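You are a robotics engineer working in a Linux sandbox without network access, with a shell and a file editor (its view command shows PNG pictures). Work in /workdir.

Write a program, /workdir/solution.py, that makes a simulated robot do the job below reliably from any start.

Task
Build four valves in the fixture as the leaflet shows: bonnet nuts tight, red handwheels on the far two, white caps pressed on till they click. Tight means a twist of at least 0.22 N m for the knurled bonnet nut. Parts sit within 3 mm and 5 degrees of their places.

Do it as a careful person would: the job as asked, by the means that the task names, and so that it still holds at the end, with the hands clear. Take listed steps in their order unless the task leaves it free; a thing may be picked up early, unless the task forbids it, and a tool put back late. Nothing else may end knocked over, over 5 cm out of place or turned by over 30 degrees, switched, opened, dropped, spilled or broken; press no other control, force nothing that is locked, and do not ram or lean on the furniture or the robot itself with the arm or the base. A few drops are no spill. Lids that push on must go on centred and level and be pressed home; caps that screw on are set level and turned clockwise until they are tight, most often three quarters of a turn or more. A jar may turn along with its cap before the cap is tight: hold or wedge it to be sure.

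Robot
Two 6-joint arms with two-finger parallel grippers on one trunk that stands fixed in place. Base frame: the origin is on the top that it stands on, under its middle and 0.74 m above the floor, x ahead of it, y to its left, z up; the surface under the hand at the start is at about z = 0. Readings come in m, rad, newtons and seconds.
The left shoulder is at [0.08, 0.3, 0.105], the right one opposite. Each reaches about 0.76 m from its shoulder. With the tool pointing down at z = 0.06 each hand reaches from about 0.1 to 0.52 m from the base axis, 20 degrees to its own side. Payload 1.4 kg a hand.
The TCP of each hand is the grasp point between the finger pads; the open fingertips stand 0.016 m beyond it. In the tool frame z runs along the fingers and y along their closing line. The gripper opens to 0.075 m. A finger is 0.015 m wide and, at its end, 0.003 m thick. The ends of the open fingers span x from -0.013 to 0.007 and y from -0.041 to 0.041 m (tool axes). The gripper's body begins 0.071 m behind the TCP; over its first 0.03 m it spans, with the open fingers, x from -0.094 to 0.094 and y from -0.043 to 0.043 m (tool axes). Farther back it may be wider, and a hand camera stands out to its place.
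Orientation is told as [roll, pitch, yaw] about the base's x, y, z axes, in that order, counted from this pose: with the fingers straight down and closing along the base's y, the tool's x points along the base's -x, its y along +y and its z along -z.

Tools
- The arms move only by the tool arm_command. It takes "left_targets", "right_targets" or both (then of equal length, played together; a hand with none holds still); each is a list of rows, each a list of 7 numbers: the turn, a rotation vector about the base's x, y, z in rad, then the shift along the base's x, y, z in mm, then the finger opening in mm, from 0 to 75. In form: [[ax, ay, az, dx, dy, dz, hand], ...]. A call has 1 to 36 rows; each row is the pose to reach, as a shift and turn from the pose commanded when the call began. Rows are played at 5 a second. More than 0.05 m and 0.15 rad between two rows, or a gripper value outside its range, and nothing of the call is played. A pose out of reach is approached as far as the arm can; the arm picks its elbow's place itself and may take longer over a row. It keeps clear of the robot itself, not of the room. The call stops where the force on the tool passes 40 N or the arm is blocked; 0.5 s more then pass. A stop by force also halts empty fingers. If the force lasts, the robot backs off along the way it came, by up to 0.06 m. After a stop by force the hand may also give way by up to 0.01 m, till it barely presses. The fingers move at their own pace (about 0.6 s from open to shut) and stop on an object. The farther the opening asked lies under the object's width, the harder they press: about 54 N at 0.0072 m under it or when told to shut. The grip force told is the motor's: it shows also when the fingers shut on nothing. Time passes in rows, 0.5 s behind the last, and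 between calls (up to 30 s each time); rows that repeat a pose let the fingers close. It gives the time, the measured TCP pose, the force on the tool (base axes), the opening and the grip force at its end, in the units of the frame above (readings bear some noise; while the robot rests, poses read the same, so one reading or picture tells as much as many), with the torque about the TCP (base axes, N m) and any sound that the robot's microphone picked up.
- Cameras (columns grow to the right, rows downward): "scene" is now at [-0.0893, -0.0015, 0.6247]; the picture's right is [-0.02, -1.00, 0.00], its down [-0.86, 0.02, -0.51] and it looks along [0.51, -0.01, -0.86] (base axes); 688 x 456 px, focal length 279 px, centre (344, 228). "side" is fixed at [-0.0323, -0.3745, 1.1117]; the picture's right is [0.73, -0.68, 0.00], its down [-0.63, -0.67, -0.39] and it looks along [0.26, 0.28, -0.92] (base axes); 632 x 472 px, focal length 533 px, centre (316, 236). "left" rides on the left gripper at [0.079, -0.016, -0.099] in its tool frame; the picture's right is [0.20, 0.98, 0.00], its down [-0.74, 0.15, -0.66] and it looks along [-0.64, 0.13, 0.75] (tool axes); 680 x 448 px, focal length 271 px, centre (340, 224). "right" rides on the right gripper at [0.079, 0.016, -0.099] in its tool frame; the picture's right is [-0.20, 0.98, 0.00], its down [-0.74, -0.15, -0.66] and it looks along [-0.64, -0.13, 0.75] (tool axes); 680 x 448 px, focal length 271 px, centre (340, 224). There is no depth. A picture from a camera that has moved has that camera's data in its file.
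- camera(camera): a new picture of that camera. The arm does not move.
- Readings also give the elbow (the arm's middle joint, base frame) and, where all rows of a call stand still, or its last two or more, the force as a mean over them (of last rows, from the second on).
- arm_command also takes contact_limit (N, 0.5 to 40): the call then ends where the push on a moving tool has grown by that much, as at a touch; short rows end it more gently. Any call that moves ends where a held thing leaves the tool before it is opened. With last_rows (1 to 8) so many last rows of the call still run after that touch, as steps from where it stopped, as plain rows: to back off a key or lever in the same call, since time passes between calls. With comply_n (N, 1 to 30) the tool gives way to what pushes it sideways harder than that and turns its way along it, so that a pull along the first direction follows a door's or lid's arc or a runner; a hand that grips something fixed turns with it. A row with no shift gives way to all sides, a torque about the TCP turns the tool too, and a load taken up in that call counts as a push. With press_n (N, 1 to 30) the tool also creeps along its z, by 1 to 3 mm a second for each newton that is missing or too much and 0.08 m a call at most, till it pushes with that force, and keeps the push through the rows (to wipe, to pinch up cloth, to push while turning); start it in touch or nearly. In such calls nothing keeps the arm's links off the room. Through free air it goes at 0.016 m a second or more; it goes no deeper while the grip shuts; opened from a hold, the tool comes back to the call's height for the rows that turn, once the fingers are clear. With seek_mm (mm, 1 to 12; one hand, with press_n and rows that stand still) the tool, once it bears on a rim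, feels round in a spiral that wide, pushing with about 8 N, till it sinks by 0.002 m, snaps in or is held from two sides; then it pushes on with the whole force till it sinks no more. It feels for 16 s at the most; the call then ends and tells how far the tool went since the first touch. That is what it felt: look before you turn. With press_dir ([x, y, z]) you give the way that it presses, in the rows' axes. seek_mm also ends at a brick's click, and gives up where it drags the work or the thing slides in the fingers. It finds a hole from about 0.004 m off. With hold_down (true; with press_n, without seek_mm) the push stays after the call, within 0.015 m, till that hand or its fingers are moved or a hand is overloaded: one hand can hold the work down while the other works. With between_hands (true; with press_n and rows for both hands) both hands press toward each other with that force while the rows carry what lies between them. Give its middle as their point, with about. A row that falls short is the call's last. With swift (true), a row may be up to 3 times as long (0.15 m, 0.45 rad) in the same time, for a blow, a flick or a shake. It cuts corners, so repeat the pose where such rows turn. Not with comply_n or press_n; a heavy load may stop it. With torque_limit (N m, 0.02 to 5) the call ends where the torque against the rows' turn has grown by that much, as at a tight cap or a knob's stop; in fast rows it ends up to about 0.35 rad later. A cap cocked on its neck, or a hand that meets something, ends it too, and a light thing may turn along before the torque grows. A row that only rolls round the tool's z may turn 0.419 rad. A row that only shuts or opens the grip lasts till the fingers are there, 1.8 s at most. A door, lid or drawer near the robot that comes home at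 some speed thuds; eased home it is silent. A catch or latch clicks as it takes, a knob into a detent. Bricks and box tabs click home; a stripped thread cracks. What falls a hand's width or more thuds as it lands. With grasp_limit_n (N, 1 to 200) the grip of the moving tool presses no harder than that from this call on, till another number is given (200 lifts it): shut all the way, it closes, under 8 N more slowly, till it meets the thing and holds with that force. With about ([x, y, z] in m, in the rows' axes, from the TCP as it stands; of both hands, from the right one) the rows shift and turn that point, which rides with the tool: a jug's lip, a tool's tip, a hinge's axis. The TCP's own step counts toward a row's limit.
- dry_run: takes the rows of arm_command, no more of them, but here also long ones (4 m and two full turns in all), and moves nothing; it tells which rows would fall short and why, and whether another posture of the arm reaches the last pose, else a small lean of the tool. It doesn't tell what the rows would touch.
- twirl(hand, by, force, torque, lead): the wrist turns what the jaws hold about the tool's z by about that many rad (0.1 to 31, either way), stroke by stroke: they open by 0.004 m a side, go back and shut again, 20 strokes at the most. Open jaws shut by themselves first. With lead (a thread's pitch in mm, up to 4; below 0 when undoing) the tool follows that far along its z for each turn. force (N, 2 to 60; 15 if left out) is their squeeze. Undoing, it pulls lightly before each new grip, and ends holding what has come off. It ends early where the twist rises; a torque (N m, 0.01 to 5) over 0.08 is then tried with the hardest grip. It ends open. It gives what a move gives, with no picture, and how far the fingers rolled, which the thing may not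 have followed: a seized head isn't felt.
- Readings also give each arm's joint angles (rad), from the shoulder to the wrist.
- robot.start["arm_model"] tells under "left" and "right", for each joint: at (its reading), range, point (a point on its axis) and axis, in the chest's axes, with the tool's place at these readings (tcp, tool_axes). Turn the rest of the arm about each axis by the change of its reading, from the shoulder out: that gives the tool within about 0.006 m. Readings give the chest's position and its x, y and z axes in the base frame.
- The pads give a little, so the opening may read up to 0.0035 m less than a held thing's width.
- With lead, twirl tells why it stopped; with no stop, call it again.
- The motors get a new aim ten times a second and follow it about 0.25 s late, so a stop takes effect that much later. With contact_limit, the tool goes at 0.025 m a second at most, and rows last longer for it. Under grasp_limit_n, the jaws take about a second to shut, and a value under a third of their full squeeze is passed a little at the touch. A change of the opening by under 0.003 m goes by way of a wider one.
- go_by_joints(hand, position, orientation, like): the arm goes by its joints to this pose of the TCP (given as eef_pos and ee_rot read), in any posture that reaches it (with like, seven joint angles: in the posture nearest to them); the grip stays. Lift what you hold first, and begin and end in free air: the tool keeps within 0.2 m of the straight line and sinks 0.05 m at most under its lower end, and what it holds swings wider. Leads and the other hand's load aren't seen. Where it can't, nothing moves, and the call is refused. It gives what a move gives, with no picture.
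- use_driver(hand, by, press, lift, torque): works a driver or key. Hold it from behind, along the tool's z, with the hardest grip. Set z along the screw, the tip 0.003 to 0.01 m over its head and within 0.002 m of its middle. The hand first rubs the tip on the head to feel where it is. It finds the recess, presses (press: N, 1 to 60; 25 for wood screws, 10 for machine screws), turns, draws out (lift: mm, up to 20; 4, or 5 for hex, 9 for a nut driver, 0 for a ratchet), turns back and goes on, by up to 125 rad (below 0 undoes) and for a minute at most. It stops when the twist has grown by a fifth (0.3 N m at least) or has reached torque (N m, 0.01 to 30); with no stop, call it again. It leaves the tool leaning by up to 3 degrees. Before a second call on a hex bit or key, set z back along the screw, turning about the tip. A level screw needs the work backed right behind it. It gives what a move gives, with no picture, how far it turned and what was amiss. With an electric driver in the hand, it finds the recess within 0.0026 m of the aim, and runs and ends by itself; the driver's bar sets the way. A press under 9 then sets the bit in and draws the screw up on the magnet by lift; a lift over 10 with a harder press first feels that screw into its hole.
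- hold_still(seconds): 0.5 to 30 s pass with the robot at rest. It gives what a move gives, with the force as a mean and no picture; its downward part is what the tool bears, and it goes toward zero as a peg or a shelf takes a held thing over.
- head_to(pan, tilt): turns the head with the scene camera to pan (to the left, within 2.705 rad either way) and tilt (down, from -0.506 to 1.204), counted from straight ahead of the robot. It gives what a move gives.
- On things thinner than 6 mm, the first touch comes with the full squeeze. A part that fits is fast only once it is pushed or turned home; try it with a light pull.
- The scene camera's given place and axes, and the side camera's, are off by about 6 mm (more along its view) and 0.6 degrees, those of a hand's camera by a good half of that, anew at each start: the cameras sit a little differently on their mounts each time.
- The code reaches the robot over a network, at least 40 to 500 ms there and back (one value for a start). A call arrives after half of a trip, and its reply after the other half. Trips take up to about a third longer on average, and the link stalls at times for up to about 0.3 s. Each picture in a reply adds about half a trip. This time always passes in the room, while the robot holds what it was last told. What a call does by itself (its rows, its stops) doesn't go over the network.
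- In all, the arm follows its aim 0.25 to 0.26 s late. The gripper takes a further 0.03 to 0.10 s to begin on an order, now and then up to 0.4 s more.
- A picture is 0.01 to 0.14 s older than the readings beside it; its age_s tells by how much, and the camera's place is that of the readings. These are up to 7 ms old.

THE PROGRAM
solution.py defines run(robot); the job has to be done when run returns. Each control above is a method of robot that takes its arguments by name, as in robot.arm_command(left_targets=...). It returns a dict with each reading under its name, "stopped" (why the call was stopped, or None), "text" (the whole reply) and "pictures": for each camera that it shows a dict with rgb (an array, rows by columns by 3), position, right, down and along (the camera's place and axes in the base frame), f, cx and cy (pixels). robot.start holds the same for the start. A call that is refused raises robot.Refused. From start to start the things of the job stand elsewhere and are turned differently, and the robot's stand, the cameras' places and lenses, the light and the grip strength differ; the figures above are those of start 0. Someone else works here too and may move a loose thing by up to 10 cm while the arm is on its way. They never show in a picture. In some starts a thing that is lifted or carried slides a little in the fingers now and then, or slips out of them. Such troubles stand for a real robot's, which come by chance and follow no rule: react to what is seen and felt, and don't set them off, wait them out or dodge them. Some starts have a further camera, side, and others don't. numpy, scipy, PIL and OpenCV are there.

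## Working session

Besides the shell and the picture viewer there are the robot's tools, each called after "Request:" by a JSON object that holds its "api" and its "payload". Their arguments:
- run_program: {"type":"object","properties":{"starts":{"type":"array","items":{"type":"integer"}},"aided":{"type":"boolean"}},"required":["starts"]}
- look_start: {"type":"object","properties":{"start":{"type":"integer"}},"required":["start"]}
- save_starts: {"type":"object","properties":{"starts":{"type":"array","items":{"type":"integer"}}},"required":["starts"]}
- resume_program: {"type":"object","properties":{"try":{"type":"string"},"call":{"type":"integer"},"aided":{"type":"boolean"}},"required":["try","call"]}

Start 0 reads:
clock: 0.0
left_eef_pos: [0.3951, 0.2968, 0.1039]
left_ee_rot: [-0.005, 0.032, 0.002]
left_ft_force: [0.5, -0.7, 0.6]
left_torque: [0.02, 0.03, -0.03]
left_gripper_width: 0.075
left_grasp_force: 0.0
left_joint angles: [0.007, 0.449, 0.0, 1.363, 1.361, 1.566, 0.009]
left_elbow: [0.1941, 0.2991, 0.343]
right_eef_pos: [0.3989, -0.2969, 0.1165]
right_ee_rot: [0.003, 0.032, -0.002]
right_ft_force: [-1.5, -1.0, -0.2]
right_torque: [-0.01, 0.01, 0.0]
right_gripper_width: 0.075
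right_grasp_force: 0.1
right_joint angles: [0.005, 0.466, 0.0, 1.288, 1.419, 1.567, 0.007]
right_elbow: [0.198, -0.299, 0.3411]
chest position: [0.0, -0.0002, 0.1051]
chest axes: [[1.0, 0.0, 0.0], [0.0, 1.0, 0.0], [0.0, 0.0, 1.0]]
head pan, tilt: [-0.021, 1.031]
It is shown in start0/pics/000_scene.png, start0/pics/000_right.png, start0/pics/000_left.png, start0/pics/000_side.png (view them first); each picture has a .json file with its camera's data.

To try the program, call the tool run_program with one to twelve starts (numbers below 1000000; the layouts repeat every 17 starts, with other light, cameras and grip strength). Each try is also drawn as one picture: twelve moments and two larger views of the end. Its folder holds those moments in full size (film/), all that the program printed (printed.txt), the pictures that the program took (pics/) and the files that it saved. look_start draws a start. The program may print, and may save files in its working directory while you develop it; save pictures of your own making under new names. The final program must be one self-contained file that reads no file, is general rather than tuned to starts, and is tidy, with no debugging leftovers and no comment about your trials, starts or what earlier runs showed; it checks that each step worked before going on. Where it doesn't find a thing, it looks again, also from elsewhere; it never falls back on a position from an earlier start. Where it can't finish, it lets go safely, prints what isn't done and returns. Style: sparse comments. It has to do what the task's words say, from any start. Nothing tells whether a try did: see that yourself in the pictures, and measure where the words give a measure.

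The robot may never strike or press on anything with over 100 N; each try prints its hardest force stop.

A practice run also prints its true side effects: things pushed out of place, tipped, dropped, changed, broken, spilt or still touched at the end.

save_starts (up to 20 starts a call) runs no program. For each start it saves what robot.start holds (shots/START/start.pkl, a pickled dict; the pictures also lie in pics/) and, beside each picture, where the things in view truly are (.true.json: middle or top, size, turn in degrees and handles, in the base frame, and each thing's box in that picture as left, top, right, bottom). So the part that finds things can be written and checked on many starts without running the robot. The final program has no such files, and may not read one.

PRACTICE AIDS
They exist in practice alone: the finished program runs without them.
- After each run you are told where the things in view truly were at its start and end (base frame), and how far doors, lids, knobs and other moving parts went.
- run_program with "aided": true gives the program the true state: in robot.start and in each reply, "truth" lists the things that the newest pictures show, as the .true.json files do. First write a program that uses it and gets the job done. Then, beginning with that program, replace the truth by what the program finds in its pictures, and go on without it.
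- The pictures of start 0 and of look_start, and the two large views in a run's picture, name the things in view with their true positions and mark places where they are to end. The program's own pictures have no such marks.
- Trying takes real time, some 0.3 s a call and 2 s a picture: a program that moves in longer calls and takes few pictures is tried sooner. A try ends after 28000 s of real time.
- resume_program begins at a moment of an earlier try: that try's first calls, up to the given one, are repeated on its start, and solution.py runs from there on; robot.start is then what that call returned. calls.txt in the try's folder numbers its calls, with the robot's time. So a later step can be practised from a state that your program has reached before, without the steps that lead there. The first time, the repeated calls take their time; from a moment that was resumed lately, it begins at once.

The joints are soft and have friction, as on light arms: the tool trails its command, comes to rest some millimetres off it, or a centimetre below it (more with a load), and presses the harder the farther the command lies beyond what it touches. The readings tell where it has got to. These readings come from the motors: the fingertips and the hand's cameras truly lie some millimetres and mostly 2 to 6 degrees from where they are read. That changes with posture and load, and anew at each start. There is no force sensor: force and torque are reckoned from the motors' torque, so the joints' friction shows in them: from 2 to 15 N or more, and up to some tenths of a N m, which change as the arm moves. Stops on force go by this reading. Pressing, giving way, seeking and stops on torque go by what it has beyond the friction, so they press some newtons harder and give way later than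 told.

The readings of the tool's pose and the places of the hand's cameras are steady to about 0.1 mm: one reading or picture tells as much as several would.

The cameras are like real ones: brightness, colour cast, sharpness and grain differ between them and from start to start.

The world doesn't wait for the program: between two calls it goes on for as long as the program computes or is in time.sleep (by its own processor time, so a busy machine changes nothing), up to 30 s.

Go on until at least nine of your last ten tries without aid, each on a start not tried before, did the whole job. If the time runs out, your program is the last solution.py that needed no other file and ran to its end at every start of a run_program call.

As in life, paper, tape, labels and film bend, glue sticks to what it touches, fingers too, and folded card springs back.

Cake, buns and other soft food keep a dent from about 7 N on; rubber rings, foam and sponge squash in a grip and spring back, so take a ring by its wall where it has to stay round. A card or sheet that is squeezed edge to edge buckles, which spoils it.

```bash
cd /workdir; ls -laR . | head -60; nproc; free -g; python3 --version; pip list 2>/dev/null
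```

```text
.:
total 16
drwxr-xr-x  4 agent agent 4096 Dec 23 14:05 .
drwxr-xr-x 22 root  root  4096 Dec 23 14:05 ..
drwxr-xr-x  2 agent agent 4096 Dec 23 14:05 pics
drwxr-xr-x  3 agent agent 4096 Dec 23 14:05 start0

./pics:
total 8
drwxr-xr-x 2 agent agent 4096 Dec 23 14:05 .
drwxr-xr-x 4 agent agent 4096 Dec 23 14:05 ..

./start0:
total 12
drwxr-xr-x 3 agent agent 4096 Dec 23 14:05 .
drwxr-xr-x 4 agent agent 4096 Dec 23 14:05 ..
drwxr-xr-x 2 agent agent 4096 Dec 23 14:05 pics

./start0/pics:
total 1720
drwxr-xr-x 2 agent agent   4096 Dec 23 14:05 .
drwxr-xr-x 3 agent agent   4096 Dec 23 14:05 ..
-rw-r--r-- 1 agent agent    197 Jan  1  1970 000_left.json
-rw-r--r-- 1 agent agent 396045 Jan  1  1970 000_left.png
-rw-r--r-- 1 agent agent    200 Jan  1  1970 000_right.json
-rw-r--r-- 1 agent agent 394606 Jan  1  1970 000_right.png
-rw-r--r-- 1 agent agent    201 Jan  1  1970 000_scene.json
-rw-r--r-- 1 agent agent 461259 Jan  1  1970 000_scene.png
-rw-r--r-- 1 agent agent    199 Jan  1  1970 000_side.json
-rw-r--r-- 1 agent agent 476602 Jan  1  1970 000_side.png
2
               total        used        free      shared  buff/cache   available
Mem:               3           0           3           0           0           3
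Swap:              0           0           0
Python 3.13.15
```

View /workdir/start0/pics/000_scene.png

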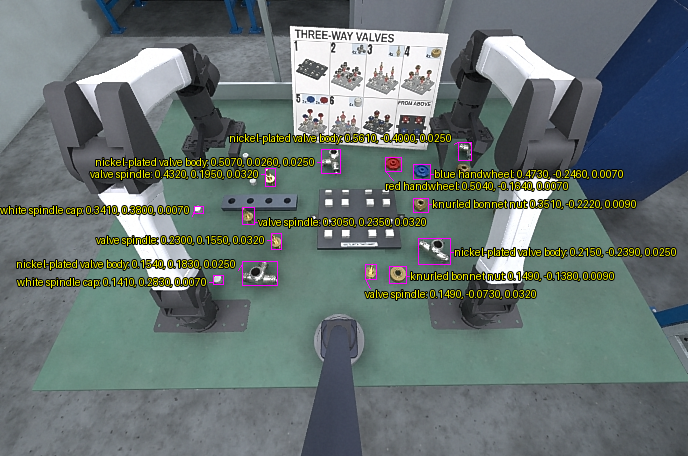

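View /workdir/start0/pics/000_right.png

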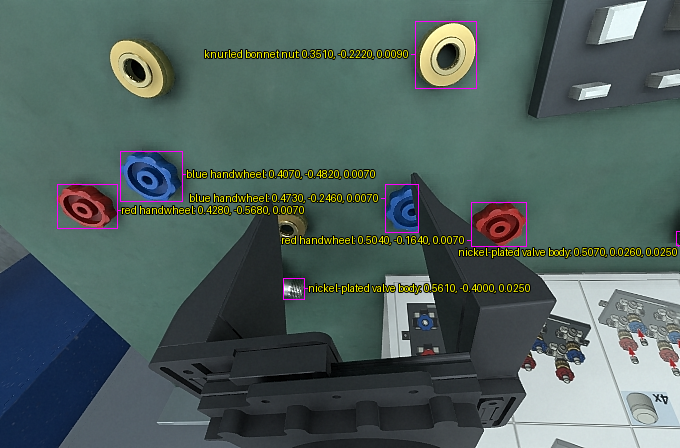

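View /workdir/start0/pics/000_left.png

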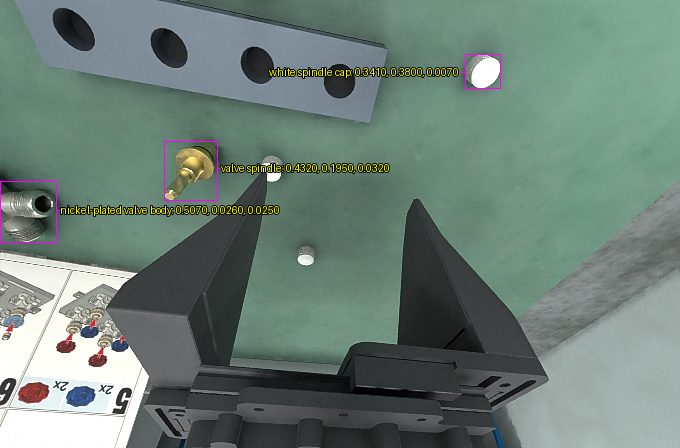

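View /workdir/start0/pics/000_side.png

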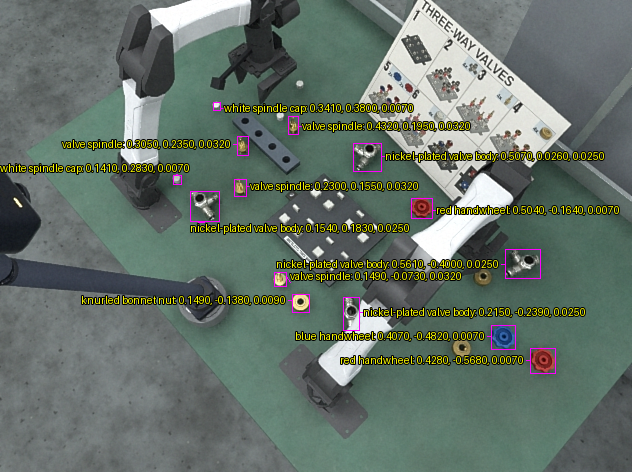

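Request:
{"api": "save_starts", "payload": {"starts": [0,1,2,3,4,5,6,7,8,9,10,11,12,13,14,15,16]}}

```text
shots/0: start.pkl, pics/000_scene.true.json, pics/000_right.true.json, pics/000_left.true.json, pics/000_side.true.json
shots/1: start.pkl, pics/000_scene.true.json, pics/000_right.true.json, pics/000_left.true.json, pics/000_side.true.json
shots/2: start.pkl, pics/000_scene.true.json, pics/000_right.true.json, pics/000_left.true.json, pics/000_side.true.json
shots/3: start.pkl, pics/000_scene.true.json, pics/000_right.true.json, pics/000_left.true.json, pics/000_side.true.json
shots/4: start.pkl, pics/000_scene.true.json, pics/000_right.true.json, pics/000_left.true.json, pics/000_side.true.json
shots/5: start.pkl, pics/000_scene.true.json, pics/000_right.true.json, pics/000_left.true.json, pics/000_side.true.json
shots/6: start.pkl, pics/000_scene.true.json, pics/000_right.true.json, pics/000_left.true.json, pics/000_side.true.json
shots/7: start.pkl, pics/000_scene.true.json, pics/000_right.true.json, pics/000_left.true.json, pics/000_side.true.json
shots/8: start.pkl, pics/000_scene.true.json, pics/000_right.true.json, pics/000_left.true.json, pics/000_side.true.json
shots/9: start.pkl, pics/000_scene.true.json, pics/000_right.true.json, pics/000_left.true.json, pics/000_side.true.json
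shots/10: start.pkl, pics/000_scene.true.json, pics/000_right.true.json, pics/000_left.true.json, pics/000_side.true.json
shots/11: start.pkl, pics/000_scene.true.json, pics/000_right.true.json, pics/000_left.true.json, pics/000_side.true.json
shots/12: start.pkl, pics/000_scene.true.json, pics/000_right.true.json, pics/000_left.true.json, pics/000_side.true.json
shots/13: start.pkl, pics/000_scene.true.json, pics/000_right.true.json, pics/000_left.true.json, pics/000_side.true.json
shots/14: start.pkl, pics/000_scene.true.json, pics/000_right.true.json, pics/000_left.true.json, pics/000_side.true.json
shots/15: start.pkl, pics/000_scene.true.json, pics/000_right.true.json, pics/000_left.true.json, pics/000_side.true.json
shots/16: start.pkl, pics/000_scene.true.json, pics/000_right.true.json, pics/000_left.true.json, pics/000_side.true.json
```

```bash
cd /workdir; ls shots/0 shots/0/pics; cat shots/0/pics/000_scene.json; echo; python3 -c "
import json
d=json.load(open('shots/0/pics/000_scene.true.json'))
print(type(d))
if isinstance(d,dict):
    for k,v in d.items():
        if isinstance(v,list):
            for x in v: print(k,x)
        else: print(k,v)
else:
    for x in d: print(x)
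"
python3 -c "
import pickle
d=pickle.load(open('shots/0/start.pkl','rb'))
for k,v in d.items():
    if k=='pictures':
        for c,p in v.items(): print(c,{a:(b.shape if a=='rgb' else b) for a,b in p.items()})
    else: print(k,v)
"; python3 -c "
import cv2, scipy, numpy, PIL; print(cv2.__version__, scipy.__version__, numpy.__version__, PIL.__version__)"; python3 -c "import torch"; python3 -c "import mujoco"; python3 -c "import matplotlib"; which gcc g++ cc clang; lscpu | head -30
```

```text
shots/0:
pics
start.pkl

shots/0/pics:
000_left.json
000_left.png
000_left.true.json
000_right.json
000_right.png
000_right.true.json
000_scene.json
000_scene.png
000_scene.true.json
000_side.json
000_side.png
000_side.true.json
{"position": [-0.0893, -0.0015, 0.6247], "right": [-0.0217, -0.9998, 0.0], "down": [-0.8575, 0.0187, -0.5142], "along": [0.5141, -0.0112, -0.8577], "f": 279.0, "cx": 344.0, "cy": 228.0, "age_s": 0.033}
<class 'dict'>
time_s 0.0
things {'name': 'nickel-plated valve body', 'centre': [0.154, 0.183, 0.025], 'size': [0.076, 0.051, 0.051], 'yaw': 84.0, 'tilt': 0, 'foot_top_z': [0.0, 0.051], 'box': [242, 261, 277, 285]}
things {'name': 'valve spindle', 'centre': [0.23, 0.155, 0.032], 'size': [0.026, 0.026, 0.064], 'yaw': -124.0, 'tilt': 0, 'foot_top_z': [0.0, 0.064], 'box': [271, 233, 281, 249]}
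things {'name': 'red handwheel', 'centre': [0.504, -0.164, 0.007], 'size': [0.046, 0.046, 0.014], 'yaw': -139.0, 'tilt': 0, 'foot_top_z': [0.0, 0.014], 'box': [385, 157, 401, 171]}
things {'name': 'nickel-plated valve body', 'centre': [0.507, 0.026, 0.025], 'size': [0.076, 0.051, 0.051], 'yaw': -171.0, 'tilt': 0, 'foot_top_z': [0.0, 0.051], 'box': [321, 149, 340, 173]}
things {'name': 'valve spindle', 'centre': [0.149, -0.073, 0.032], 'size': [0.026, 0.026, 0.064], 'yaw': 61.0, 'tilt': 0, 'foot_top_z': [0.0, 0.064], 'box': [365, 264, 376, 279]}
things {'name': 'red handwheel', 'centre': [0.428, -0.568, 0.007], 'size': [0.046, 0.046, 0.014], 'yaw': 162.0, 'tilt': 0, 'foot_top_z': [0.0, 0.014]}
things {'name': 'nickel-plated valve body', 'centre': [0.215, -0.239, 0.025], 'size': [0.076, 0.051, 0.051], 'yaw': 51.0, 'tilt': 0, 'foot_top_z': [0.0, 0.051], 'box': [418, 238, 450, 264]}
things {'name': 'valve spindle', 'centre': [0.305, 0.235, 0.032], 'size': [0.026, 0.026, 0.064], 'yaw': 175.0, 'tilt': 0, 'foot_top_z': [0.0, 0.064], 'box': [242, 207, 254, 224]}
things {'name': 'blue handwheel', 'centre': [0.407, -0.482, 0.007], 'size': [0.046, 0.046, 0.014], 'yaw': -148.0, 'tilt': 0, 'foot_top_z': [0.0, 0.014]}
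things {'name': 'nickel-plated valve body', 'centre': [0.561, -0.4, 0.025], 'size': [0.076, 0.051, 0.051], 'yaw': 163.0, 'tilt': 0, 'foot_top_z': [0.0, 0.051], 'box': [458, 142, 471, 160]}
things {'name': 'valve spindle', 'centre': [0.432, 0.195, 0.032], 'size': [0.026, 0.026, 0.064], 'yaw': -13.0, 'tilt': 0, 'foot_top_z': [0.0, 0.064], 'box': [265, 168, 275, 186]}
things {'name': 'blue handwheel', 'centre': [0.473, -0.246, 0.007], 'size': [0.046, 0.046, 0.014], 'yaw': 26.0, 'tilt': 0, 'foot_top_z': [0.0, 0.014], 'box': [413, 164, 430, 179]}
things {'name': 'knurled bonnet nut', 'centre': [0.149, -0.138, 0.009], 'size': [0.037, 0.037, 0.018], 'yaw': -115.0, 'tilt': 0, 'foot_top_z': [0.0, 0.018], 'box': [389, 266, 406, 283]}
things {'name': 'white spindle cap', 'centre': [0.341, 0.38, 0.007], 'size': [0.017, 0.017, 0.014], 'yaw': 129.0, 'tilt': 0, 'foot_top_z': [0.0, 0.015], 'box': [194, 206, 203, 213]}
things {'name': 'knurled bonnet nut', 'centre': [0.351, -0.222, 0.009], 'size': [0.037, 0.037, 0.018], 'yaw': 127.0, 'tilt': 0, 'foot_top_z': [0.0, 0.018], 'box': [413, 198, 428, 212]}
things {'name': 'white spindle cap', 'centre': [0.141, 0.283, 0.007], 'size': [0.017, 0.017, 0.014], 'yaw': 174.0, 'tilt': 0, 'foot_top_z': [0.0, 0.015], 'box': [213, 275, 223, 284]}
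stopped None
text clock: 0.0
left_eef_pos: [0.3951, 0.2968, 0.1039]
left_ee_rot: [-0.005, 0.032, 0.002]
left_ft_force: [0.5, -0.7, 0.6]
left_torque: [0.02, 0.03, -0.03]
left_gripper_width: 0.075
left_grasp_force: 0.0
left_joint angles: [0.007, 0.449, 0.0, 1.363, 1.361, 1.566, 0.009]
left_elbow: [0.1941, 0.2991, 0.343]
right_eef_pos: [0.3989, -0.2969, 0.1165]
right_ee_rot: [0.003, 0.032, -0.002]
right_ft_force: [-1.5, -1.0, -0.2]
right_torque: [-0.01, 0.01, 0.0]
right_gripper_width: 0.075
right_grasp_force: 0.1
right_joint angles: [0.005, 0.466, 0.0, 1.288, 1.419, 1.567, 0.007]
right_elbow: [0.198, -0.299, 0.3411]
chest position: [0.0, -0.0002, 0.1051]
chest axes: [[1.0, 0.0, 0.0], [0.0, 1.0, 0.0], [0.0, 0.0, 1.0]]
head pan, tilt: [-0.021, 1.031]
clock 0.0
left_eef_pos [0.3951, 0.2968, 0.1039]
left_ee_rot [-0.005, 0.032, 0.002]
left_ft_force [0.5, -0.7, 0.6]
left_torque [0.02, 0.03, -0.03]
left_gripper_width 0.075
left_grasp_force 0.0
left_joint angles [0.007, 0.449, 0.0, 1.363, 1.361, 1.566, 0.009]
left_elbow [0.1941, 0.2991, 0.343]
right_eef_pos [0.3989, -0.2969, 0.1165]
right_ee_rot [0.003, 0.032, -0.002]
right_ft_force [-1.5, -1.0, -0.2]
right_torque [-0.01, 0.01, 0.0]
right_gripper_width 0.075
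right_grasp_force 0.1
right_joint angles [0.005, 0.466, 0.0, 1.288, 1.419, 1.567, 0.007]
right_elbow [0.198, -0.299, 0.3411]
chest position [0.0, -0.0002, 0.1051]
chest axes [[1.0, 0.0, 0.0], [0.0, 1.0, 0.0], [0.0, 0.0, 1.0]]
head pan, tilt [-0.021, 1.031]
scene {'position': array([-0.0893, -0.0015,  0.6247]), 'right': array([-0.0217, -0.9998,  0.    ]), 'down': array([-0.8575,  0.0187, -0.5142]), 'along': array([ 0.5141, -0.0112, -0.8577]), 'f': 279.0, 'cx': 344.0, 'cy': 228.0, 'age_s': 0.033, 'rgb': (456, 688, 3)}
right {'position': array([ 0.3234, -0.281 ,  0.2178]), 'right': array([ 0.2042,  0.9789, -0.0025]), 'down': array([ 0.7582, -0.1564,  0.6329]), 'along': array([ 0.6192, -0.1311, -0.7742]), 'f': 270.7, 'cx': 340.0, 'cy': 224.0, 'age_s': 0.047, 'rgb': (448, 680, 3)}
left {'position': array([0.3194, 0.2807, 0.2056]), 'right': array([-0.2053,  0.9787,  0.0012]), 'down': array([0.7576, 0.1581, 0.6332]), 'along': array([ 0.6196,  0.1309, -0.774 ]), 'f': 270.7, 'cx': 340.0, 'cy': 224.0, 'age_s': 0.046, 'rgb': (448, 680, 3)}
side {'position': array([-0.0323, -0.3745,  1.1117]), 'right': array([ 0.7311, -0.6823,  0.    ]), 'down': array([-0.6295, -0.6745, -0.3858]), 'along': array([ 0.2632,  0.282 , -0.9226]), 'f': 533.0, 'cx': 316.0, 'cy': 236.0, 'age_s': 0.025, 'rgb': (472, 632, 3)}
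arm_model {'left': {'at': [0.00628, 0.4482, 0.0, 1.36363, 1.36083, 1.56608, 0.0082], 'range': [[-2.58309, 3.01942], [-1.53589, 2.05949], [0.0, 0.0], [0.03491, 3.05433], [-1.53589, 1.53589], [0.03491, 3.10669], [-2.05949, 2.05949]], 'point': [[0.06, 0.3, -0.0409], [0.08, 0.2998, 0.0], [0.08, 0.2998, 0.0], [0.1944, 0.2991, 0.238], [0.4466, 0.2976, 0.2377], [0.4838, 0.2973, 0.1626], [0.4432, 0.2974, 0.1285]], 'axis': [[0.0, 0.0, -1.0], [0.0063, 1.0, 0.0], [0.0, 0.0, 0.0], [0.0063, 1.0, 0.0], [0.0063, 1.0, 0.0], [0.9995, -0.0063, -0.031], [0.031, 0.0045, 0.9995]], 'slides': [False, False, False, False, False, False, False], 'tcp': [0.3952, 0.2968, -0.0011], 'tool_axes': [[-0.9995, -0.0019, 0.0311], [-0.002, 1.0, -0.0045], [-0.031, -0.0045, -0.9995]]}, 'right': {'at': [0.00611, 0.4653, 0.0, 1.28893, 1.41895, 1.56643, 0.00785], 'range': [[-2.58309, 3.01942], [-1.53589, 2.05949], [0.0, 0.0], [0.03491, 3.05433], [-1.53589, 1.53589], [0.03491, 3.10669], [-2.05949, 2.05949]], 'point': [[0.06, -0.3, -0.0409], [0.08, -0.2999, 0.0], [0.08, -0.2999, 0.0], [0.1985, -0.2991, 0.236], [0.4503, -0.2976, 0.2503], [0.4874, -0.2974, 0.175], [0.4468, -0.2975, 0.141]], 'axis': [[0.0, 0.0, 1.0], [-0.0061, 1.0, 0.0], [0.0, 0.0, 0.0], [-0.0061, 1.0, 0.0], [-0.0061, 1.0, 0.0], [-0.9995, -0.0061, 0.0316], [-0.0316, 0.0041, -0.9995]], 'slides': [False, False, False, False, False, False, False], 'tcp': [0.3987, -0.2969, 0.0115], 'tool_axes': [[-0.9995, 0.0018, 0.0316], [0.0019, 1.0, 0.0041], [-0.0316, 0.0041, -0.9995]]}}
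4.12.0 1.16.1 2.3.5 12.3.0Traceback (most recent call last):
  File "<string>", line 1, in <module>
    import torch
ModuleNotFoundError: No module named 'torch'
Traceback (most recent call last):
  File "<string>", line 1, in <module>
    import matplotlib
ModuleNotFoundError: No module named 'matplotlib'
which: no gcc in (/usr/local/sbin:/usr/local/bin:/usr/sbin:/usr/bin:/sbin:/bin)
which: no g++ in (/usr/local/sbin:/usr/local/bin:/usr/sbin:/usr/bin:/sbin:/bin)
which: no cc in (/usr/local/sbin:/usr/local/bin:/usr/sbin:/usr/bin:/sbin:/bin)
which: no clang in (/usr/local/sbin:/usr/local/bin:/usr/sbin:/usr/bin:/sbin:/bin)
bash: lscpu: command not found
```

```bash
cd /workdir; mkdir -p tmp; python3 -c "
import json,glob
for s in range(17):
    things={}
    for f in glob.glob(f'shots/{s}/pics/*.true.json'):
        d=json.load(open(f))
        if s==0: print(d.keys())
        for t in d['things']:
            things[(t['name'],tuple(t['centre']))]=t
    print('start',s,len(things))
    names={}
    for (n,c),t in sorted(things.items()):
        names.setdefault(n,[]).append((c[0],c[1],c[2]) if t['tilt'] or t['foot_top_z'][0]>0.001 else (c[0],c[1]))
    if s<17:
      for n,v in names.items(): print('   ',n[:14],' '.join(','.join(str(int(round(a*1000))) for a in x) for x in v))
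"
python3 -c "
import cv2,numpy as np
ims=[cv2.imread(f'/workdir/shots/{s}/pics/000_scene.png') for s in range(17)]
print([i.shape for i in ims])
im=ims[0][20:150,285:455]
cv2.imwrite('/workdir/tmp/a.png',cv2.resize(im,None,fx=6,fy=6,interpolation=cv2.INTER_CUBIC))
"
```

```text
dict_keys(['time_s', 'things'])
dict_keys(['time_s', 'things'])
dict_keys(['time_s', 'things'])
dict_keys(['time_s', 'things'])
start 0 16
    blue handwheel 407,-482 473,-246
    knurled bonnet 149,-138 351,-222
    nickel-plated  154,183 215,-239 507,26 561,-400
    red handwheel 428,-568 504,-164
    valve spindle 149,-73 230,155 305,235 432,195
    white spindle  141,283 341,380
start 1 16
    blue handwheel 427,-331 427,-164
    knurled bonnet 91,-51 209,-143
    nickel-plated  27,-150 65,112 411,-28 484,385
    red handwheel 324,-56 503,-230
    valve spindle 220,395 220,519 279,539 411,340
    white spindle  360,517 401,226
start 2 16
    blue handwheel 438,-221 461,-397
    knurled bonnet 309,-104 503,2
    nickel-plated  90,140 162,-49 213,-162 233,406
    red handwheel 231,-274 448,-85
    valve spindle 401,498 460,174 471,112 524,305
    white spindle  178,225 502,219
start 3 16
    blue handwheel 414,-226 437,-351
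    knurled bonnet 152,-173 301,-252 513,-156
    nickel-plated  156,-5 169,116 306,-161 481,335
    red handwheel 308,-329 465,5
    valve spindle 136,178,15 213,204 434,206
    white spindle  437,96 469,445
start 4 16
    blue handwheel 254,-259 456,74
    knurled bonnet 208,126 499,-5
    nickel-plated  70,470 167,244 338,4 459,642
    red handwheel 442,-123 446,172
    valve spindle 198,326 201,610 416,409 475,259
    white spindle  302,485 500,414
start 5 16
    blue handwheel 362,-385 414,-144
    knurled bonnet 140,-107 180,-36
    nickel-plated  143,133 176,-195 264,354 273,-218
    red handwheel 244,-108 488,-317
    valve spindle 181,229 417,218 419,264 587,223
    white spindle  441,112 483,68
start 6 16
    blue handwheel 464,-201 627,-369
    knurled bonnet 478,96 512,-131
    nickel-plated  125,60 220,-141 246,432 548,313
    red handwheel 363,-218 386,-119
    valve spindle 227,164 263,216 431,479 446,290
    white spindle  451,332 517,212
start 7 16
    blue handwheel 52,-122 341,-306
    knurled bonnet 292,-58 361,218
    nickel-plated  -3,456 116,3 179,323 187,-296
    red handwheel 358,-132 391,64
    valve spindle 21,146 332,525 357,316 400,395
    white spindle  375,164 433,479
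start 8 16
    blue handwheel 512,-66 567,-317
    knurled bonnet 129,124 599,-134
    nickel-plated  140,430 170,313 180,-46 219,-218
    red handwheel 384,-280 444,16
    valve spindle 455,199 457,148 490,450 502,334
    white spindle  189,239 520,179
start 9 16
    blue handwheel 355,-559 379,-730
    knurled bonnet 356,-450 429,-122
    nickel-plated  121,5 161,-365 328,230 503,-237
    red handwheel 121,-486 505,-332
    valve spindle 204,-87 275,-33 474,-43 530,-42
    white spindle  175,-172 414,-42
start 10 16
    blue handwheel 380,-504 477,-680
    knurled bonnet 175,-123 506,-319
    nickel-plated  127,-532 153,40 155,-418 491,72
    red handwheel 378,-684 405,-410
    valve spindle 33,-140,15 229,191 401,153 506,-248
    white spindle  258,-71 495,-129
start 11 16
    blue handwheel 344,-133 431,-435
    knurled bonnet 458,108 521,-13
    nickel-plated  214,-217 271,-357 341,480 501,394
    red handwheel 442,-14 523,-249
    valve spindle 167,13 268,230 420,191 506,307
    white spindle  103,168 522,58
start 12 16
    blue handwheel 197,-219 410,-420
    knurled bonnet 130,-81 506,-3
    nickel-plated  127,50 151,237 180,-341 295,-150
    red handwheel 417,-85 462,-221
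    valve spindle 269,333 303,249 461,261 571,279
    white spindle  453,60 463,115
start 13 16
    blue handwheel 346,-386 485,-129
    knurled bonnet 145,-67 170,-148
    nickel-plated  110,30 181,-256 237,319 490,286
    red handwheel 168,-343 336,-177
    valve spindle 176,411 191,137 410,449 413,127
    white spindle  484,400 526,126
start 14 16
    blue handwheel 413,-382 426,-77
    knurled bonnet 162,-42 498,-7
    nickel-plated  183,268 245,-167 248,480 513,151
    red handwheel 354,-260 571,-87
    valve spindle 163,153 324,547 428,265 521,445
    white spindle  411,523 515,269
start 15 16
    blue handwheel 281,-506 488,-371
    knurled bonnet 160,-259 373,-303
    nickel-plated  150,-174 244,163 386,-527 638,-516
    red handwheel 87,-488 450,-297
    valve spindle 138,-31 200,46 201,-62 257,62
    white spindle  223,2 423,271
start 16 16
    blue handwheel 450,-416 589,-588
    knurled bonnet 287,-409 453,-94
    nickel-plated  119,-451 145,-160 204,-333 302,197
    red handwheel 287,-620 462,-244
    valve spindle 238,20 277,-33 420,29,37 522,67
    white spindle  57,65 377,172
[(456, 688, 3), (456, 688, 3), (456, 688, 3), (456, 688, 3), (456, 688, 3), (456, 688, 3), (456, 688, 3), (456, 688, 3), (456, 688, 3), (456, 688, 3), (456, 688, 3), (456, 688, 3), (456, 688, 3), (456, 688, 3), (456, 688, 3), (456, 688, 3), (456, 688, 3)]
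```

View /workdir/tmp/a.png

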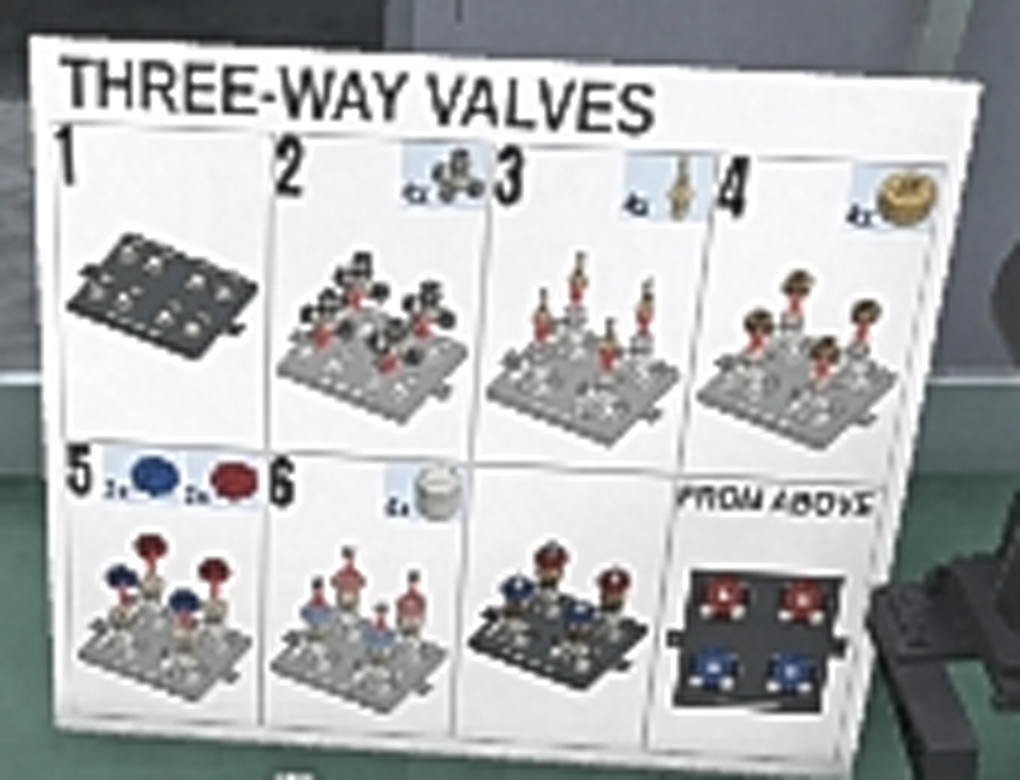

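```bash
cd /workdir; python3 -c "
import cv2,numpy as np,pickle
ims=[cv2.imread(f'/workdir/shots/{s}/pics/000_scene.png') for s in range(17)]
for k,ss in enumerate([(1,3,4,7),(9,10,15,16)]):
    m=np.vstack([np.hstack([ims[ss[0]][:380],ims[ss[1]][:380]]),np.hstack([ims[ss[2]][:380],ims[ss[3]][:380]])])
    cv2.imwrite(f'tmp/m{k}.png',m)
for s in range(17):
    d=pickle.load(open(f'shots/{s}/start.pkl','rb'))
    print(s,d['chest position'],d['head pan, tilt'],d['left_eef_pos'],d['right_eef_pos'],{c:(p['f'],p['rgb'].shape[:2]) for c,p in d['pictures'].items()},d['pictures']['scene']['position'],d['arm_model']['left']['point'][0])
"
```

```text
0 [0.0, -0.0002, 0.1051] [-0.021, 1.031] [0.3951, 0.2968, 0.1039] [0.3989, -0.2969, 0.1165] {'scene': (279.0, (456, 688)), 'right': (270.7, (448, 680)), 'left': (270.7, (448, 680)), 'side': (533.0, (472, 632))} [-0.0893 -0.0015  0.6247] [0.06, 0.3, -0.0409]
1 [-0.0001, 0.0, 0.1052] [0.209, 1.021] [0.3949, 0.2966, 0.1128] [0.3982, -0.2967, 0.1201] {'scene': (258.0, (456, 688)), 'right': (270.7, (448, 680)), 'left': (270.7, (448, 680)), 'side': (648.4, (472, 632))} [-0.0901  0.0149  0.6254] [0.06, 0.3, -0.0409]
2 [0.0001, 0.0001, 0.1049] [0.126, 1.04] [0.3943, 0.2963, 0.1106] [0.3971, -0.2971, 0.1187] {'scene': (348.0, (456, 688)), 'right': (270.7, (448, 680)), 'left': (270.7, (448, 680)), 'side': (550.9, (472, 632))} [-0.0905  0.0088  0.624 ] [0.06, 0.3, -0.0409]
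3 [-0.0, 0.0001, 0.105] [0.094, 0.965] [0.3955, 0.2964, 0.1105] [0.3971, -0.2965, 0.1189] {'scene': (294.1, (456, 688)), 'right': (270.7, (448, 680)), 'left': (270.7, (448, 680)), 'side': (540.0, (472, 632))} [-0.0852  0.007   0.6295] [0.06, 0.3, -0.0409]
4 [0.0001, -0.0002, 0.1051] [0.337, 1.025] [0.3958, 0.2964, 0.1125] [0.3952, -0.2973, 0.1214] {'scene': (301.2, (456, 688)), 'right': (270.7, (448, 680)), 'left': (270.7, (448, 680)), 'side': (648.4, (472, 632))} [-0.0929  0.0235  0.625 ] [0.06, 0.3, -0.0409]
5 [0.0002, 0.0, 0.105] [0.089, 1.091] [0.3951, 0.2966, 0.1103] [0.3976, -0.2964, 0.1182] {'scene': (272.7, (456, 688)), 'right': (270.7, (448, 680)), 'left': (270.7, (448, 680)), 'side': (451.3, (472, 632))} [-0.0938  0.006   0.6206] [0.06, 0.3, -0.0409]
6 [0.0001, -0.0001, 0.105] [0.084, 1.037] [0.3929, 0.297, 0.1108] [0.3973, -0.2969, 0.1184] {'scene': (312.9, (456, 688)), 'right': (270.7, (448, 680)), 'left': (270.7, (448, 680)), 'side': (479.9, (472, 632))} [-0.09    0.0058  0.6241] [0.06, 0.3, -0.0409]
7 [-0.0, 0.0002, 0.105] [0.314, 1.031] [0.3985, 0.2964, 0.1088] [0.3977, -0.2969, 0.117] {'scene': (282.4, (456, 688)), 'right': (270.7, (448, 680)), 'left': (270.7, (448, 680)), 'side': (604.7, (472, 632))} [-0.0928  0.0219  0.6246] [0.06, 0.3, -0.0409]
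8 [0.0, -0.0, 0.105] [0.284, 1.005] [0.3963, 0.2966, 0.1122] [0.3945, -0.2965, 0.1207] {'scene': (327.8, (456, 688)), 'right': (270.7, (448, 680)), 'left': (270.7, (448, 680)), 'side': (540.4, (472, 632))} [-0.0904  0.0204  0.6265] [0.06, 0.3, -0.0409]
9 [0.0002, 0.0001, 0.105] [-0.333, 1.08] [0.3977, 0.297, 0.11] [0.3972, -0.2965, 0.1181] {'scene': (259.8, (456, 688)), 'right': (270.7, (448, 680)), 'left': (270.7, (448, 680)), 'side': (419.1, (472, 632))} [-0.0965 -0.0219  0.6212] [0.06, 0.3, -0.0409]
10 [-0.0, -0.0001, 0.1051] [-0.421, 0.979] [0.3968, 0.2969, 0.1108] [0.1871, -0.6293, 0.1178] {'scene': (351.5, (456, 688)), 'right': (270.7, (448, 680)), 'left': (270.7, (448, 680)), 'side': (523.3, (472, 632))} [-0.0923 -0.0303  0.6284] [0.06, 0.3, -0.0409]
11 [0.0002, 0.0001, 0.1052] [0.159, 0.949] [0.3974, 0.2966, 0.1099] [0.3978, -0.2971, 0.1176] {'scene': (298.0, (456, 688)), 'right': (270.7, (448, 680)), 'left': (270.7, (448, 680)), 'side': (648.4, (472, 632))} [-0.0824  0.0124  0.6272] [0.06, 0.3, -0.0409]
12 [-0.0001, -0.0002, 0.1049] [-0.087, 1.058] [0.397, 0.297, 0.1103] [0.3973, -0.2967, 0.1189] {'scene': (314.6, (456, 688)), 'right': (270.7, (448, 680)), 'left': (270.7, (448, 680)), 'side': (648.4, (472, 632))} [-0.0915 -0.0059  0.6227] [0.06, 0.3, -0.0409]
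13 [0.0, -0.0001, 0.1051] [-0.044, 0.983] [0.3972, 0.2965, 0.1234] [0.3986, -0.2967, 0.1262] {'scene': (299.1, (456, 688)), 'right': (270.7, (448, 680)), 'left': (270.7, (448, 680)), 'side': (510.6, (472, 632))} [-0.0862 -0.0032  0.628 ] [0.06, 0.3, -0.0409]
14 [-0.0, -0.0001, 0.105] [0.12, 0.944] [0.3978, 0.2969, 0.1062] [0.3951, -0.2969, 0.1223] {'scene': (350.1, (456, 688)), 'right': (270.7, (448, 680)), 'left': (270.7, (448, 680)), 'side': (648.4, (472, 632))} [-0.0841  0.0091  0.631 ] [0.06, 0.3, -0.0409]
15 [-0.0001, 0.0001, 0.1049] [-0.274, 1.038] [0.3959, 0.2966, 0.1103] [0.397, -0.297, 0.1184] {'scene': (340.4, (456, 688)), 'right': (270.7, (448, 680)), 'left': (270.7, (448, 680)), 'side': (622.4, (472, 632))} [-0.0925 -0.019   0.6241] [0.06, 0.3, -0.0409]
16 [-0.0003, -0.0001, 0.1049] [-0.421, 1.014] [0.3953, 0.2974, 0.1128] [0.398, -0.2968, 0.1174] {'scene': (330.3, (456, 688)), 'right': (270.7, (448, 680)), 'left': (270.7, (448, 680)), 'side': (648.4, (472, 632))} [-0.0944 -0.0294  0.6258] [0.06, 0.3, -0.0409]
```

View /workdir/tmp/m0.png

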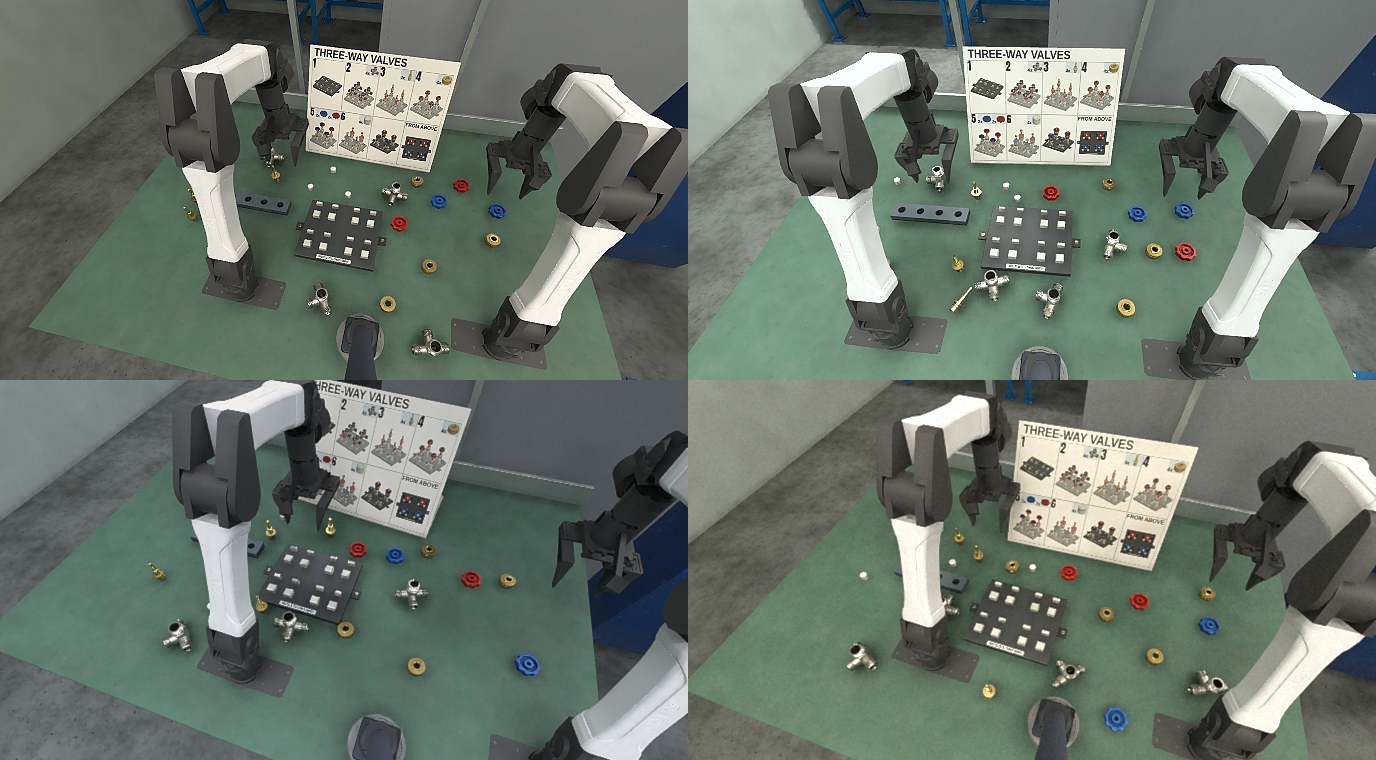

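View /workdir/tmp/m1.png

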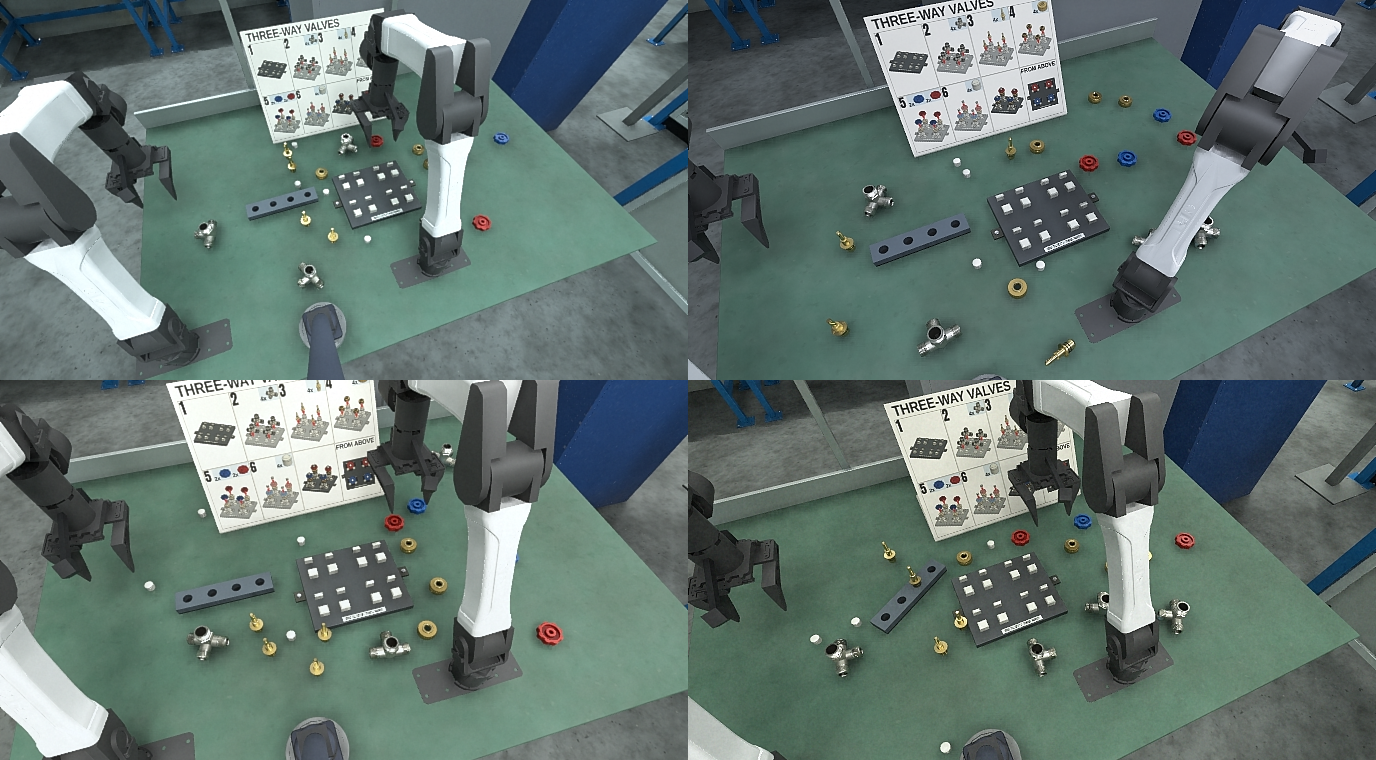

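```bash
cd /workdir; cat > solution.py <<'EOF'
import numpy as np, os, sys, time, pickle
from scipy.spatial.transform import Rotation as Rot
R0=np.diag([-1.,1,-1])
def rot(rpy): return Rot.from_euler('xyz',rpy).as_matrix()@R0
class Arm:
    def __init__(s,robot,side):
        s.r=robot; s.side=side; st=robot.start
        s.p=np.array(st[side+'_eef_pos']); s.R=rot(st[side+'_ee_rot']); s.g=75
    def go(s,p,rpy=(0,0,0),g=None,**kw):
        p=np.array(p,float);R=rot(rpy)
        if g is not None: s.g=g
        dp=p-s.p; dr=Rot.from_matrix(R@s.R.T).as_rotvec()
        n=int(max(1,np.ceil(np.linalg.norm(dp)/0.03),np.ceil(np.linalg.norm(dr)/0.12)))
        rows=[[*(dr*k/n),*(dp*1000*k/n),s.g] for k in range(1,n+1)]
        rows=[[float(x) for x in r] for r in rows]
        o=s.r.arm_command(**{s.side+'_targets':rows},**kw)
        s.p=p;s.R=R
        print('cmd',p,rpy,'->',o[s.side+'_eef_pos'],o[s.side+'_ee_rot'],o['stopped'],list(o['pictures']),o['clock'])
        return o
def run(robot):
    print(os.getcwd(),os.listdir('.'),sys.path,dir(robot), os.cpu_count(), os.path.exists('/workdir/shots'))
    print(robot.start.get('truth'))
    R=Arm(robot,'right');L=Arm(robot,'left')
    t=time.time()
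    o=R.go([0.40,-0.1,0.2]); print(o['text']); print(o.keys(),time.time()-t)
    o=R.go([0.36,-0.06,0.14]);
    t=time.time()
    o=robot.camera(camera='right'); print(o['text']); print(o.keys(),time.time()-t)
    print(o.get('truth'))
    o=R.go([0.33,-0.06,0.06],g=30)
    robot.camera(camera='right')
    o=R.go([0.33,-0.06,0.2],g=0)
    robot.camera(camera='right')
    o=R.go([0.45,-0.04,0.2],(0,-0.5,0))
    robot.camera(camera='right')
    o=R.go([0.45,-0.2,0.2],(0,-0.5,0))
    robot.camera(camera='right')
    o=R.go([0.25,-0.239,0.2],g=75)
    o=R.go([0.24,-0.239,0.08])
    robot.camera(camera='right')
    o=R.go([0.37,-0.222,0.1])
    o=R.go([0.37,-0.222,0.04])
    robot.camera(camera='right')
    o=R.go([0.49,-0.246,0.04])
    robot.camera(camera='right')
    o=L.go([0.26,0.155,0.15])
    o=L.go([0.26,0.155,0.09])
    robot.camera(camera='left')
    o=robot.dry_run(left_targets=[[0,0,0,500,0,0,75],[0,0,3,0,0,0,75]]); print(o)
    o=robot.head_to(pan=0,tilt=0.6);print(o['text'],o['pictures'].keys())
EOF
```

```text
(no output)
```

Request:
{"api": "run_program", "payload": {"starts": [0], "aided": true}}

```text
start 0: the program ran to its end; ended at 25 s after 24 calls; force stops 1, the hardest at 40 N; side effects: none; picture: runs/002_start0/film.png
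truly, at the start (base frame, m): nickel-plated valve body middle [0.154, 0.183, 0.025], turned 84.0 degrees; valve spindle middle [0.23, 0.155, 0.032], turned -124.0 degrees; red handwheel middle [0.504, -0.164, 0.007], turned -139.0 degrees; nickel-plated valve body middle [0.507, 0.026, 0.025], turned -171.0 degrees; valve spindle middle [0.149, -0.073, 0.032], turned 61.0 degrees; red handwheel middle [0.428, -0.568, 0.007], turned 162.0 degrees; nickel-plated valve body middle [0.215, -0.239, 0.025], turned 51.0 degrees; valve spindle middle [0.305, 0.235, 0.032], turned 175.0 degrees; blue handwheel middle [0.407, -0.482, 0.007], turned -148.0 degrees; nickel-plated valve body middle [0.561, -0.4, 0.025], turned 163.0 degrees; valve spindle middle [0.432, 0.195, 0.032], turned -13.0 degrees; blue handwheel middle [0.473, -0.246, 0.007], turned 26.0 degrees; knurled bonnet nut middle [0.149, -0.138, 0.009], turned -115.0 degrees; white spindle cap middle [0.341, 0.38, 0.007], turned 129.0 degrees; knurled bonnet nut middle [0.351, -0.222, 0.009], turned 127.0 degrees; white spindle cap middle [0.141, 0.283, 0.007], turned 174.0 degrees
truly, at the end (base frame, m): nickel-plated valve body middle [0.154, 0.183, 0.025], turned 84.0 degrees; valve spindle middle [0.23, 0.155, 0.032], turned -124.0 degrees; red handwheel middle [0.504, -0.164, 0.007], turned -139.0 degrees; nickel-plated valve body middle [0.507, 0.026, 0.025], turned -171.0 degrees; valve spindle middle [0.149, -0.073, 0.032], turned 61.0 degrees; red handwheel middle [0.428, -0.568, 0.007], turned 162.0 degrees; nickel-plated valve body middle [0.215, -0.239, 0.025], turned 51.0 degrees; valve spindle middle [0.305, 0.235, 0.032], turned 175.0 degrees; blue handwheel middle [0.407, -0.482, 0.007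], turned -148.0 degrees; nickel-plated valve body middle [0.561, -0.4, 0.025], turned 163.0 degrees; valve spindle middle [0.432, 0.195, 0.032], turned -13.0 degrees; blue handwheel middle [0.473, -0.246, 0.007], turned 26.0 degrees; knurled bonnet nut middle [0.149, -0.138, 0.009], turned -115.0 degrees; white spindle cap middle [0.341, 0.38, 0.007], turned 129.0 degrees; knurled bonnet nut middle [0.348, -0.216, 0.009], turned 126.0 degrees; white spindle cap middle [0.141, 0.283, 0.007], turned 174.0 degrees
 0.064], 'yaw': 61.0, 'tilt': 0, 'foot_top_z': [0.0, 0.064]}, {'name': 'red handwheel', 'centre': [0.428, -0.568, 0.007], 'size': [0.046, 0.046, 0.014], 'yaw': 162.0, 'tilt': 0, 'foot_top_z': [0.0, 0.014]}, {'name': 'nickel-plated valve body', 'centre': [0.215, -0.239, 0.025], 'size': [0.076, 0.051, 0.051], 'yaw': 51.0, 'tilt': 0, 'foot_top_z': [0.0, 0.051]}, {'name': 'valve spindle', 'centre': [0.305, 0.235, 0.032], 'size': [0.026, 0.026, 0.064], 'yaw': 175.0, 'tilt': 0, 'foot_top_z': [0.0, 0.064]}, {'name': 'blue handwheel', 'centre': [0.407, -0.482, 0.007], 'size': [0.046, 0.046, 0.014], 'yaw': -148.0, 'tilt': 0, 'foot_top_z': [0.0, 0.014]}, {'name': 'nickel-plated valve body', 'centre': [0.561, -0.4, 0.025], 'size': [0.076, 0.051, 0.051], 'yaw': 163.0, 'tilt': 0, 'foot_top_z': [0.0, 0.051]}, {'name': 'valve spindle', 'centre': [0.432, 0.195, 0.032], 'size': [0.026, 0.026, 0.064], 'yaw': -13.0, 'tilt': 0, 'foot_top_z': [0.0, 0.064]}, {'name': 'blue handwheel', 'centre': [0.473, -0.246, 0.007], 'size': [0.046, 0.046, 0.014], 'yaw': 26.0, 'tilt': 0, 'foot_top_z': [0.0, 0.014]}, {'name': 'knurled bonnet nut', 'centre': [0.149, -0.138, 0.009], 'size': [0.037, 0.037, 0.018], 'yaw': -115.0, 'tilt': 0, 'foot_top_z': [0.0, 0.018]}, {'name': 'white spindle cap', 'centre':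 [0.341, 0.38, 0.007], 'size': [0.017, 0.017, 0.014], 'yaw': 129.0, 'tilt': 0, 'foot_top_z': [0.0, 0.015]}, {'name': 'knurled bonnet nut', 'centre': [0.348, -0.216, 0.009], 'size': [0.037, 0.037, 0.018], 'yaw': 126.0, 'tilt': 0, 'foot_top_z': [0.0, 0.018]}, {'name': 'white spindle cap', 'centre': [0.141, 0.283, 0.007], 'size': [0.017, 0.017, 0.014], 'yaw': 174.0, 'tilt': 0, 'foot_top_z': [0.0, 0.015]}], 'pictures': {}}
clock: 25.3
left_eef_pos: [0.2597, 0.1546, 0.0935]
left_ee_rot: [-0.009, -0.002, 0.0]
left_ft_force: [0.4, -0.4, 1.6]
left_torque: [-0.03, 0.05, 0.03]
left_gripper_width: 0.075
left_grasp_force: 0.0
left_joint angles: [0.534, 0.047, 0.0, 1.904, 1.185, 1.566, 0.534]
left_elbow: [0.0879, 0.2829, 0.369]
right_eef_pos: [0.4101, -0.3642, 0.0128]
right_ee_rot: [0.012, 0.304, -0.065]
right_ft_force: [4.4, -0.9, 2.2]
right_torque: [-0.04, 0.11, -0.02]
right_gripper_width: 0.075
right_grasp_force: 0.0
right_joint angles: [-0.162, 0.867, 0.0, 1.129, 1.447, 1.588, -0.093]
right_elbow: [0.279, -0.3359, 0.2761]
chest position: [0.0, -0.0002, 0.1051]
chest axes: [[1.0, 0.0, 0.0], [0.0, 1.0, 0.0], [0.0, 0.0, 1.0]]
head pan, tilt: [0.002, 0.602]
stops so far: 1, the hardest at 40 N dict_keys([])
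```

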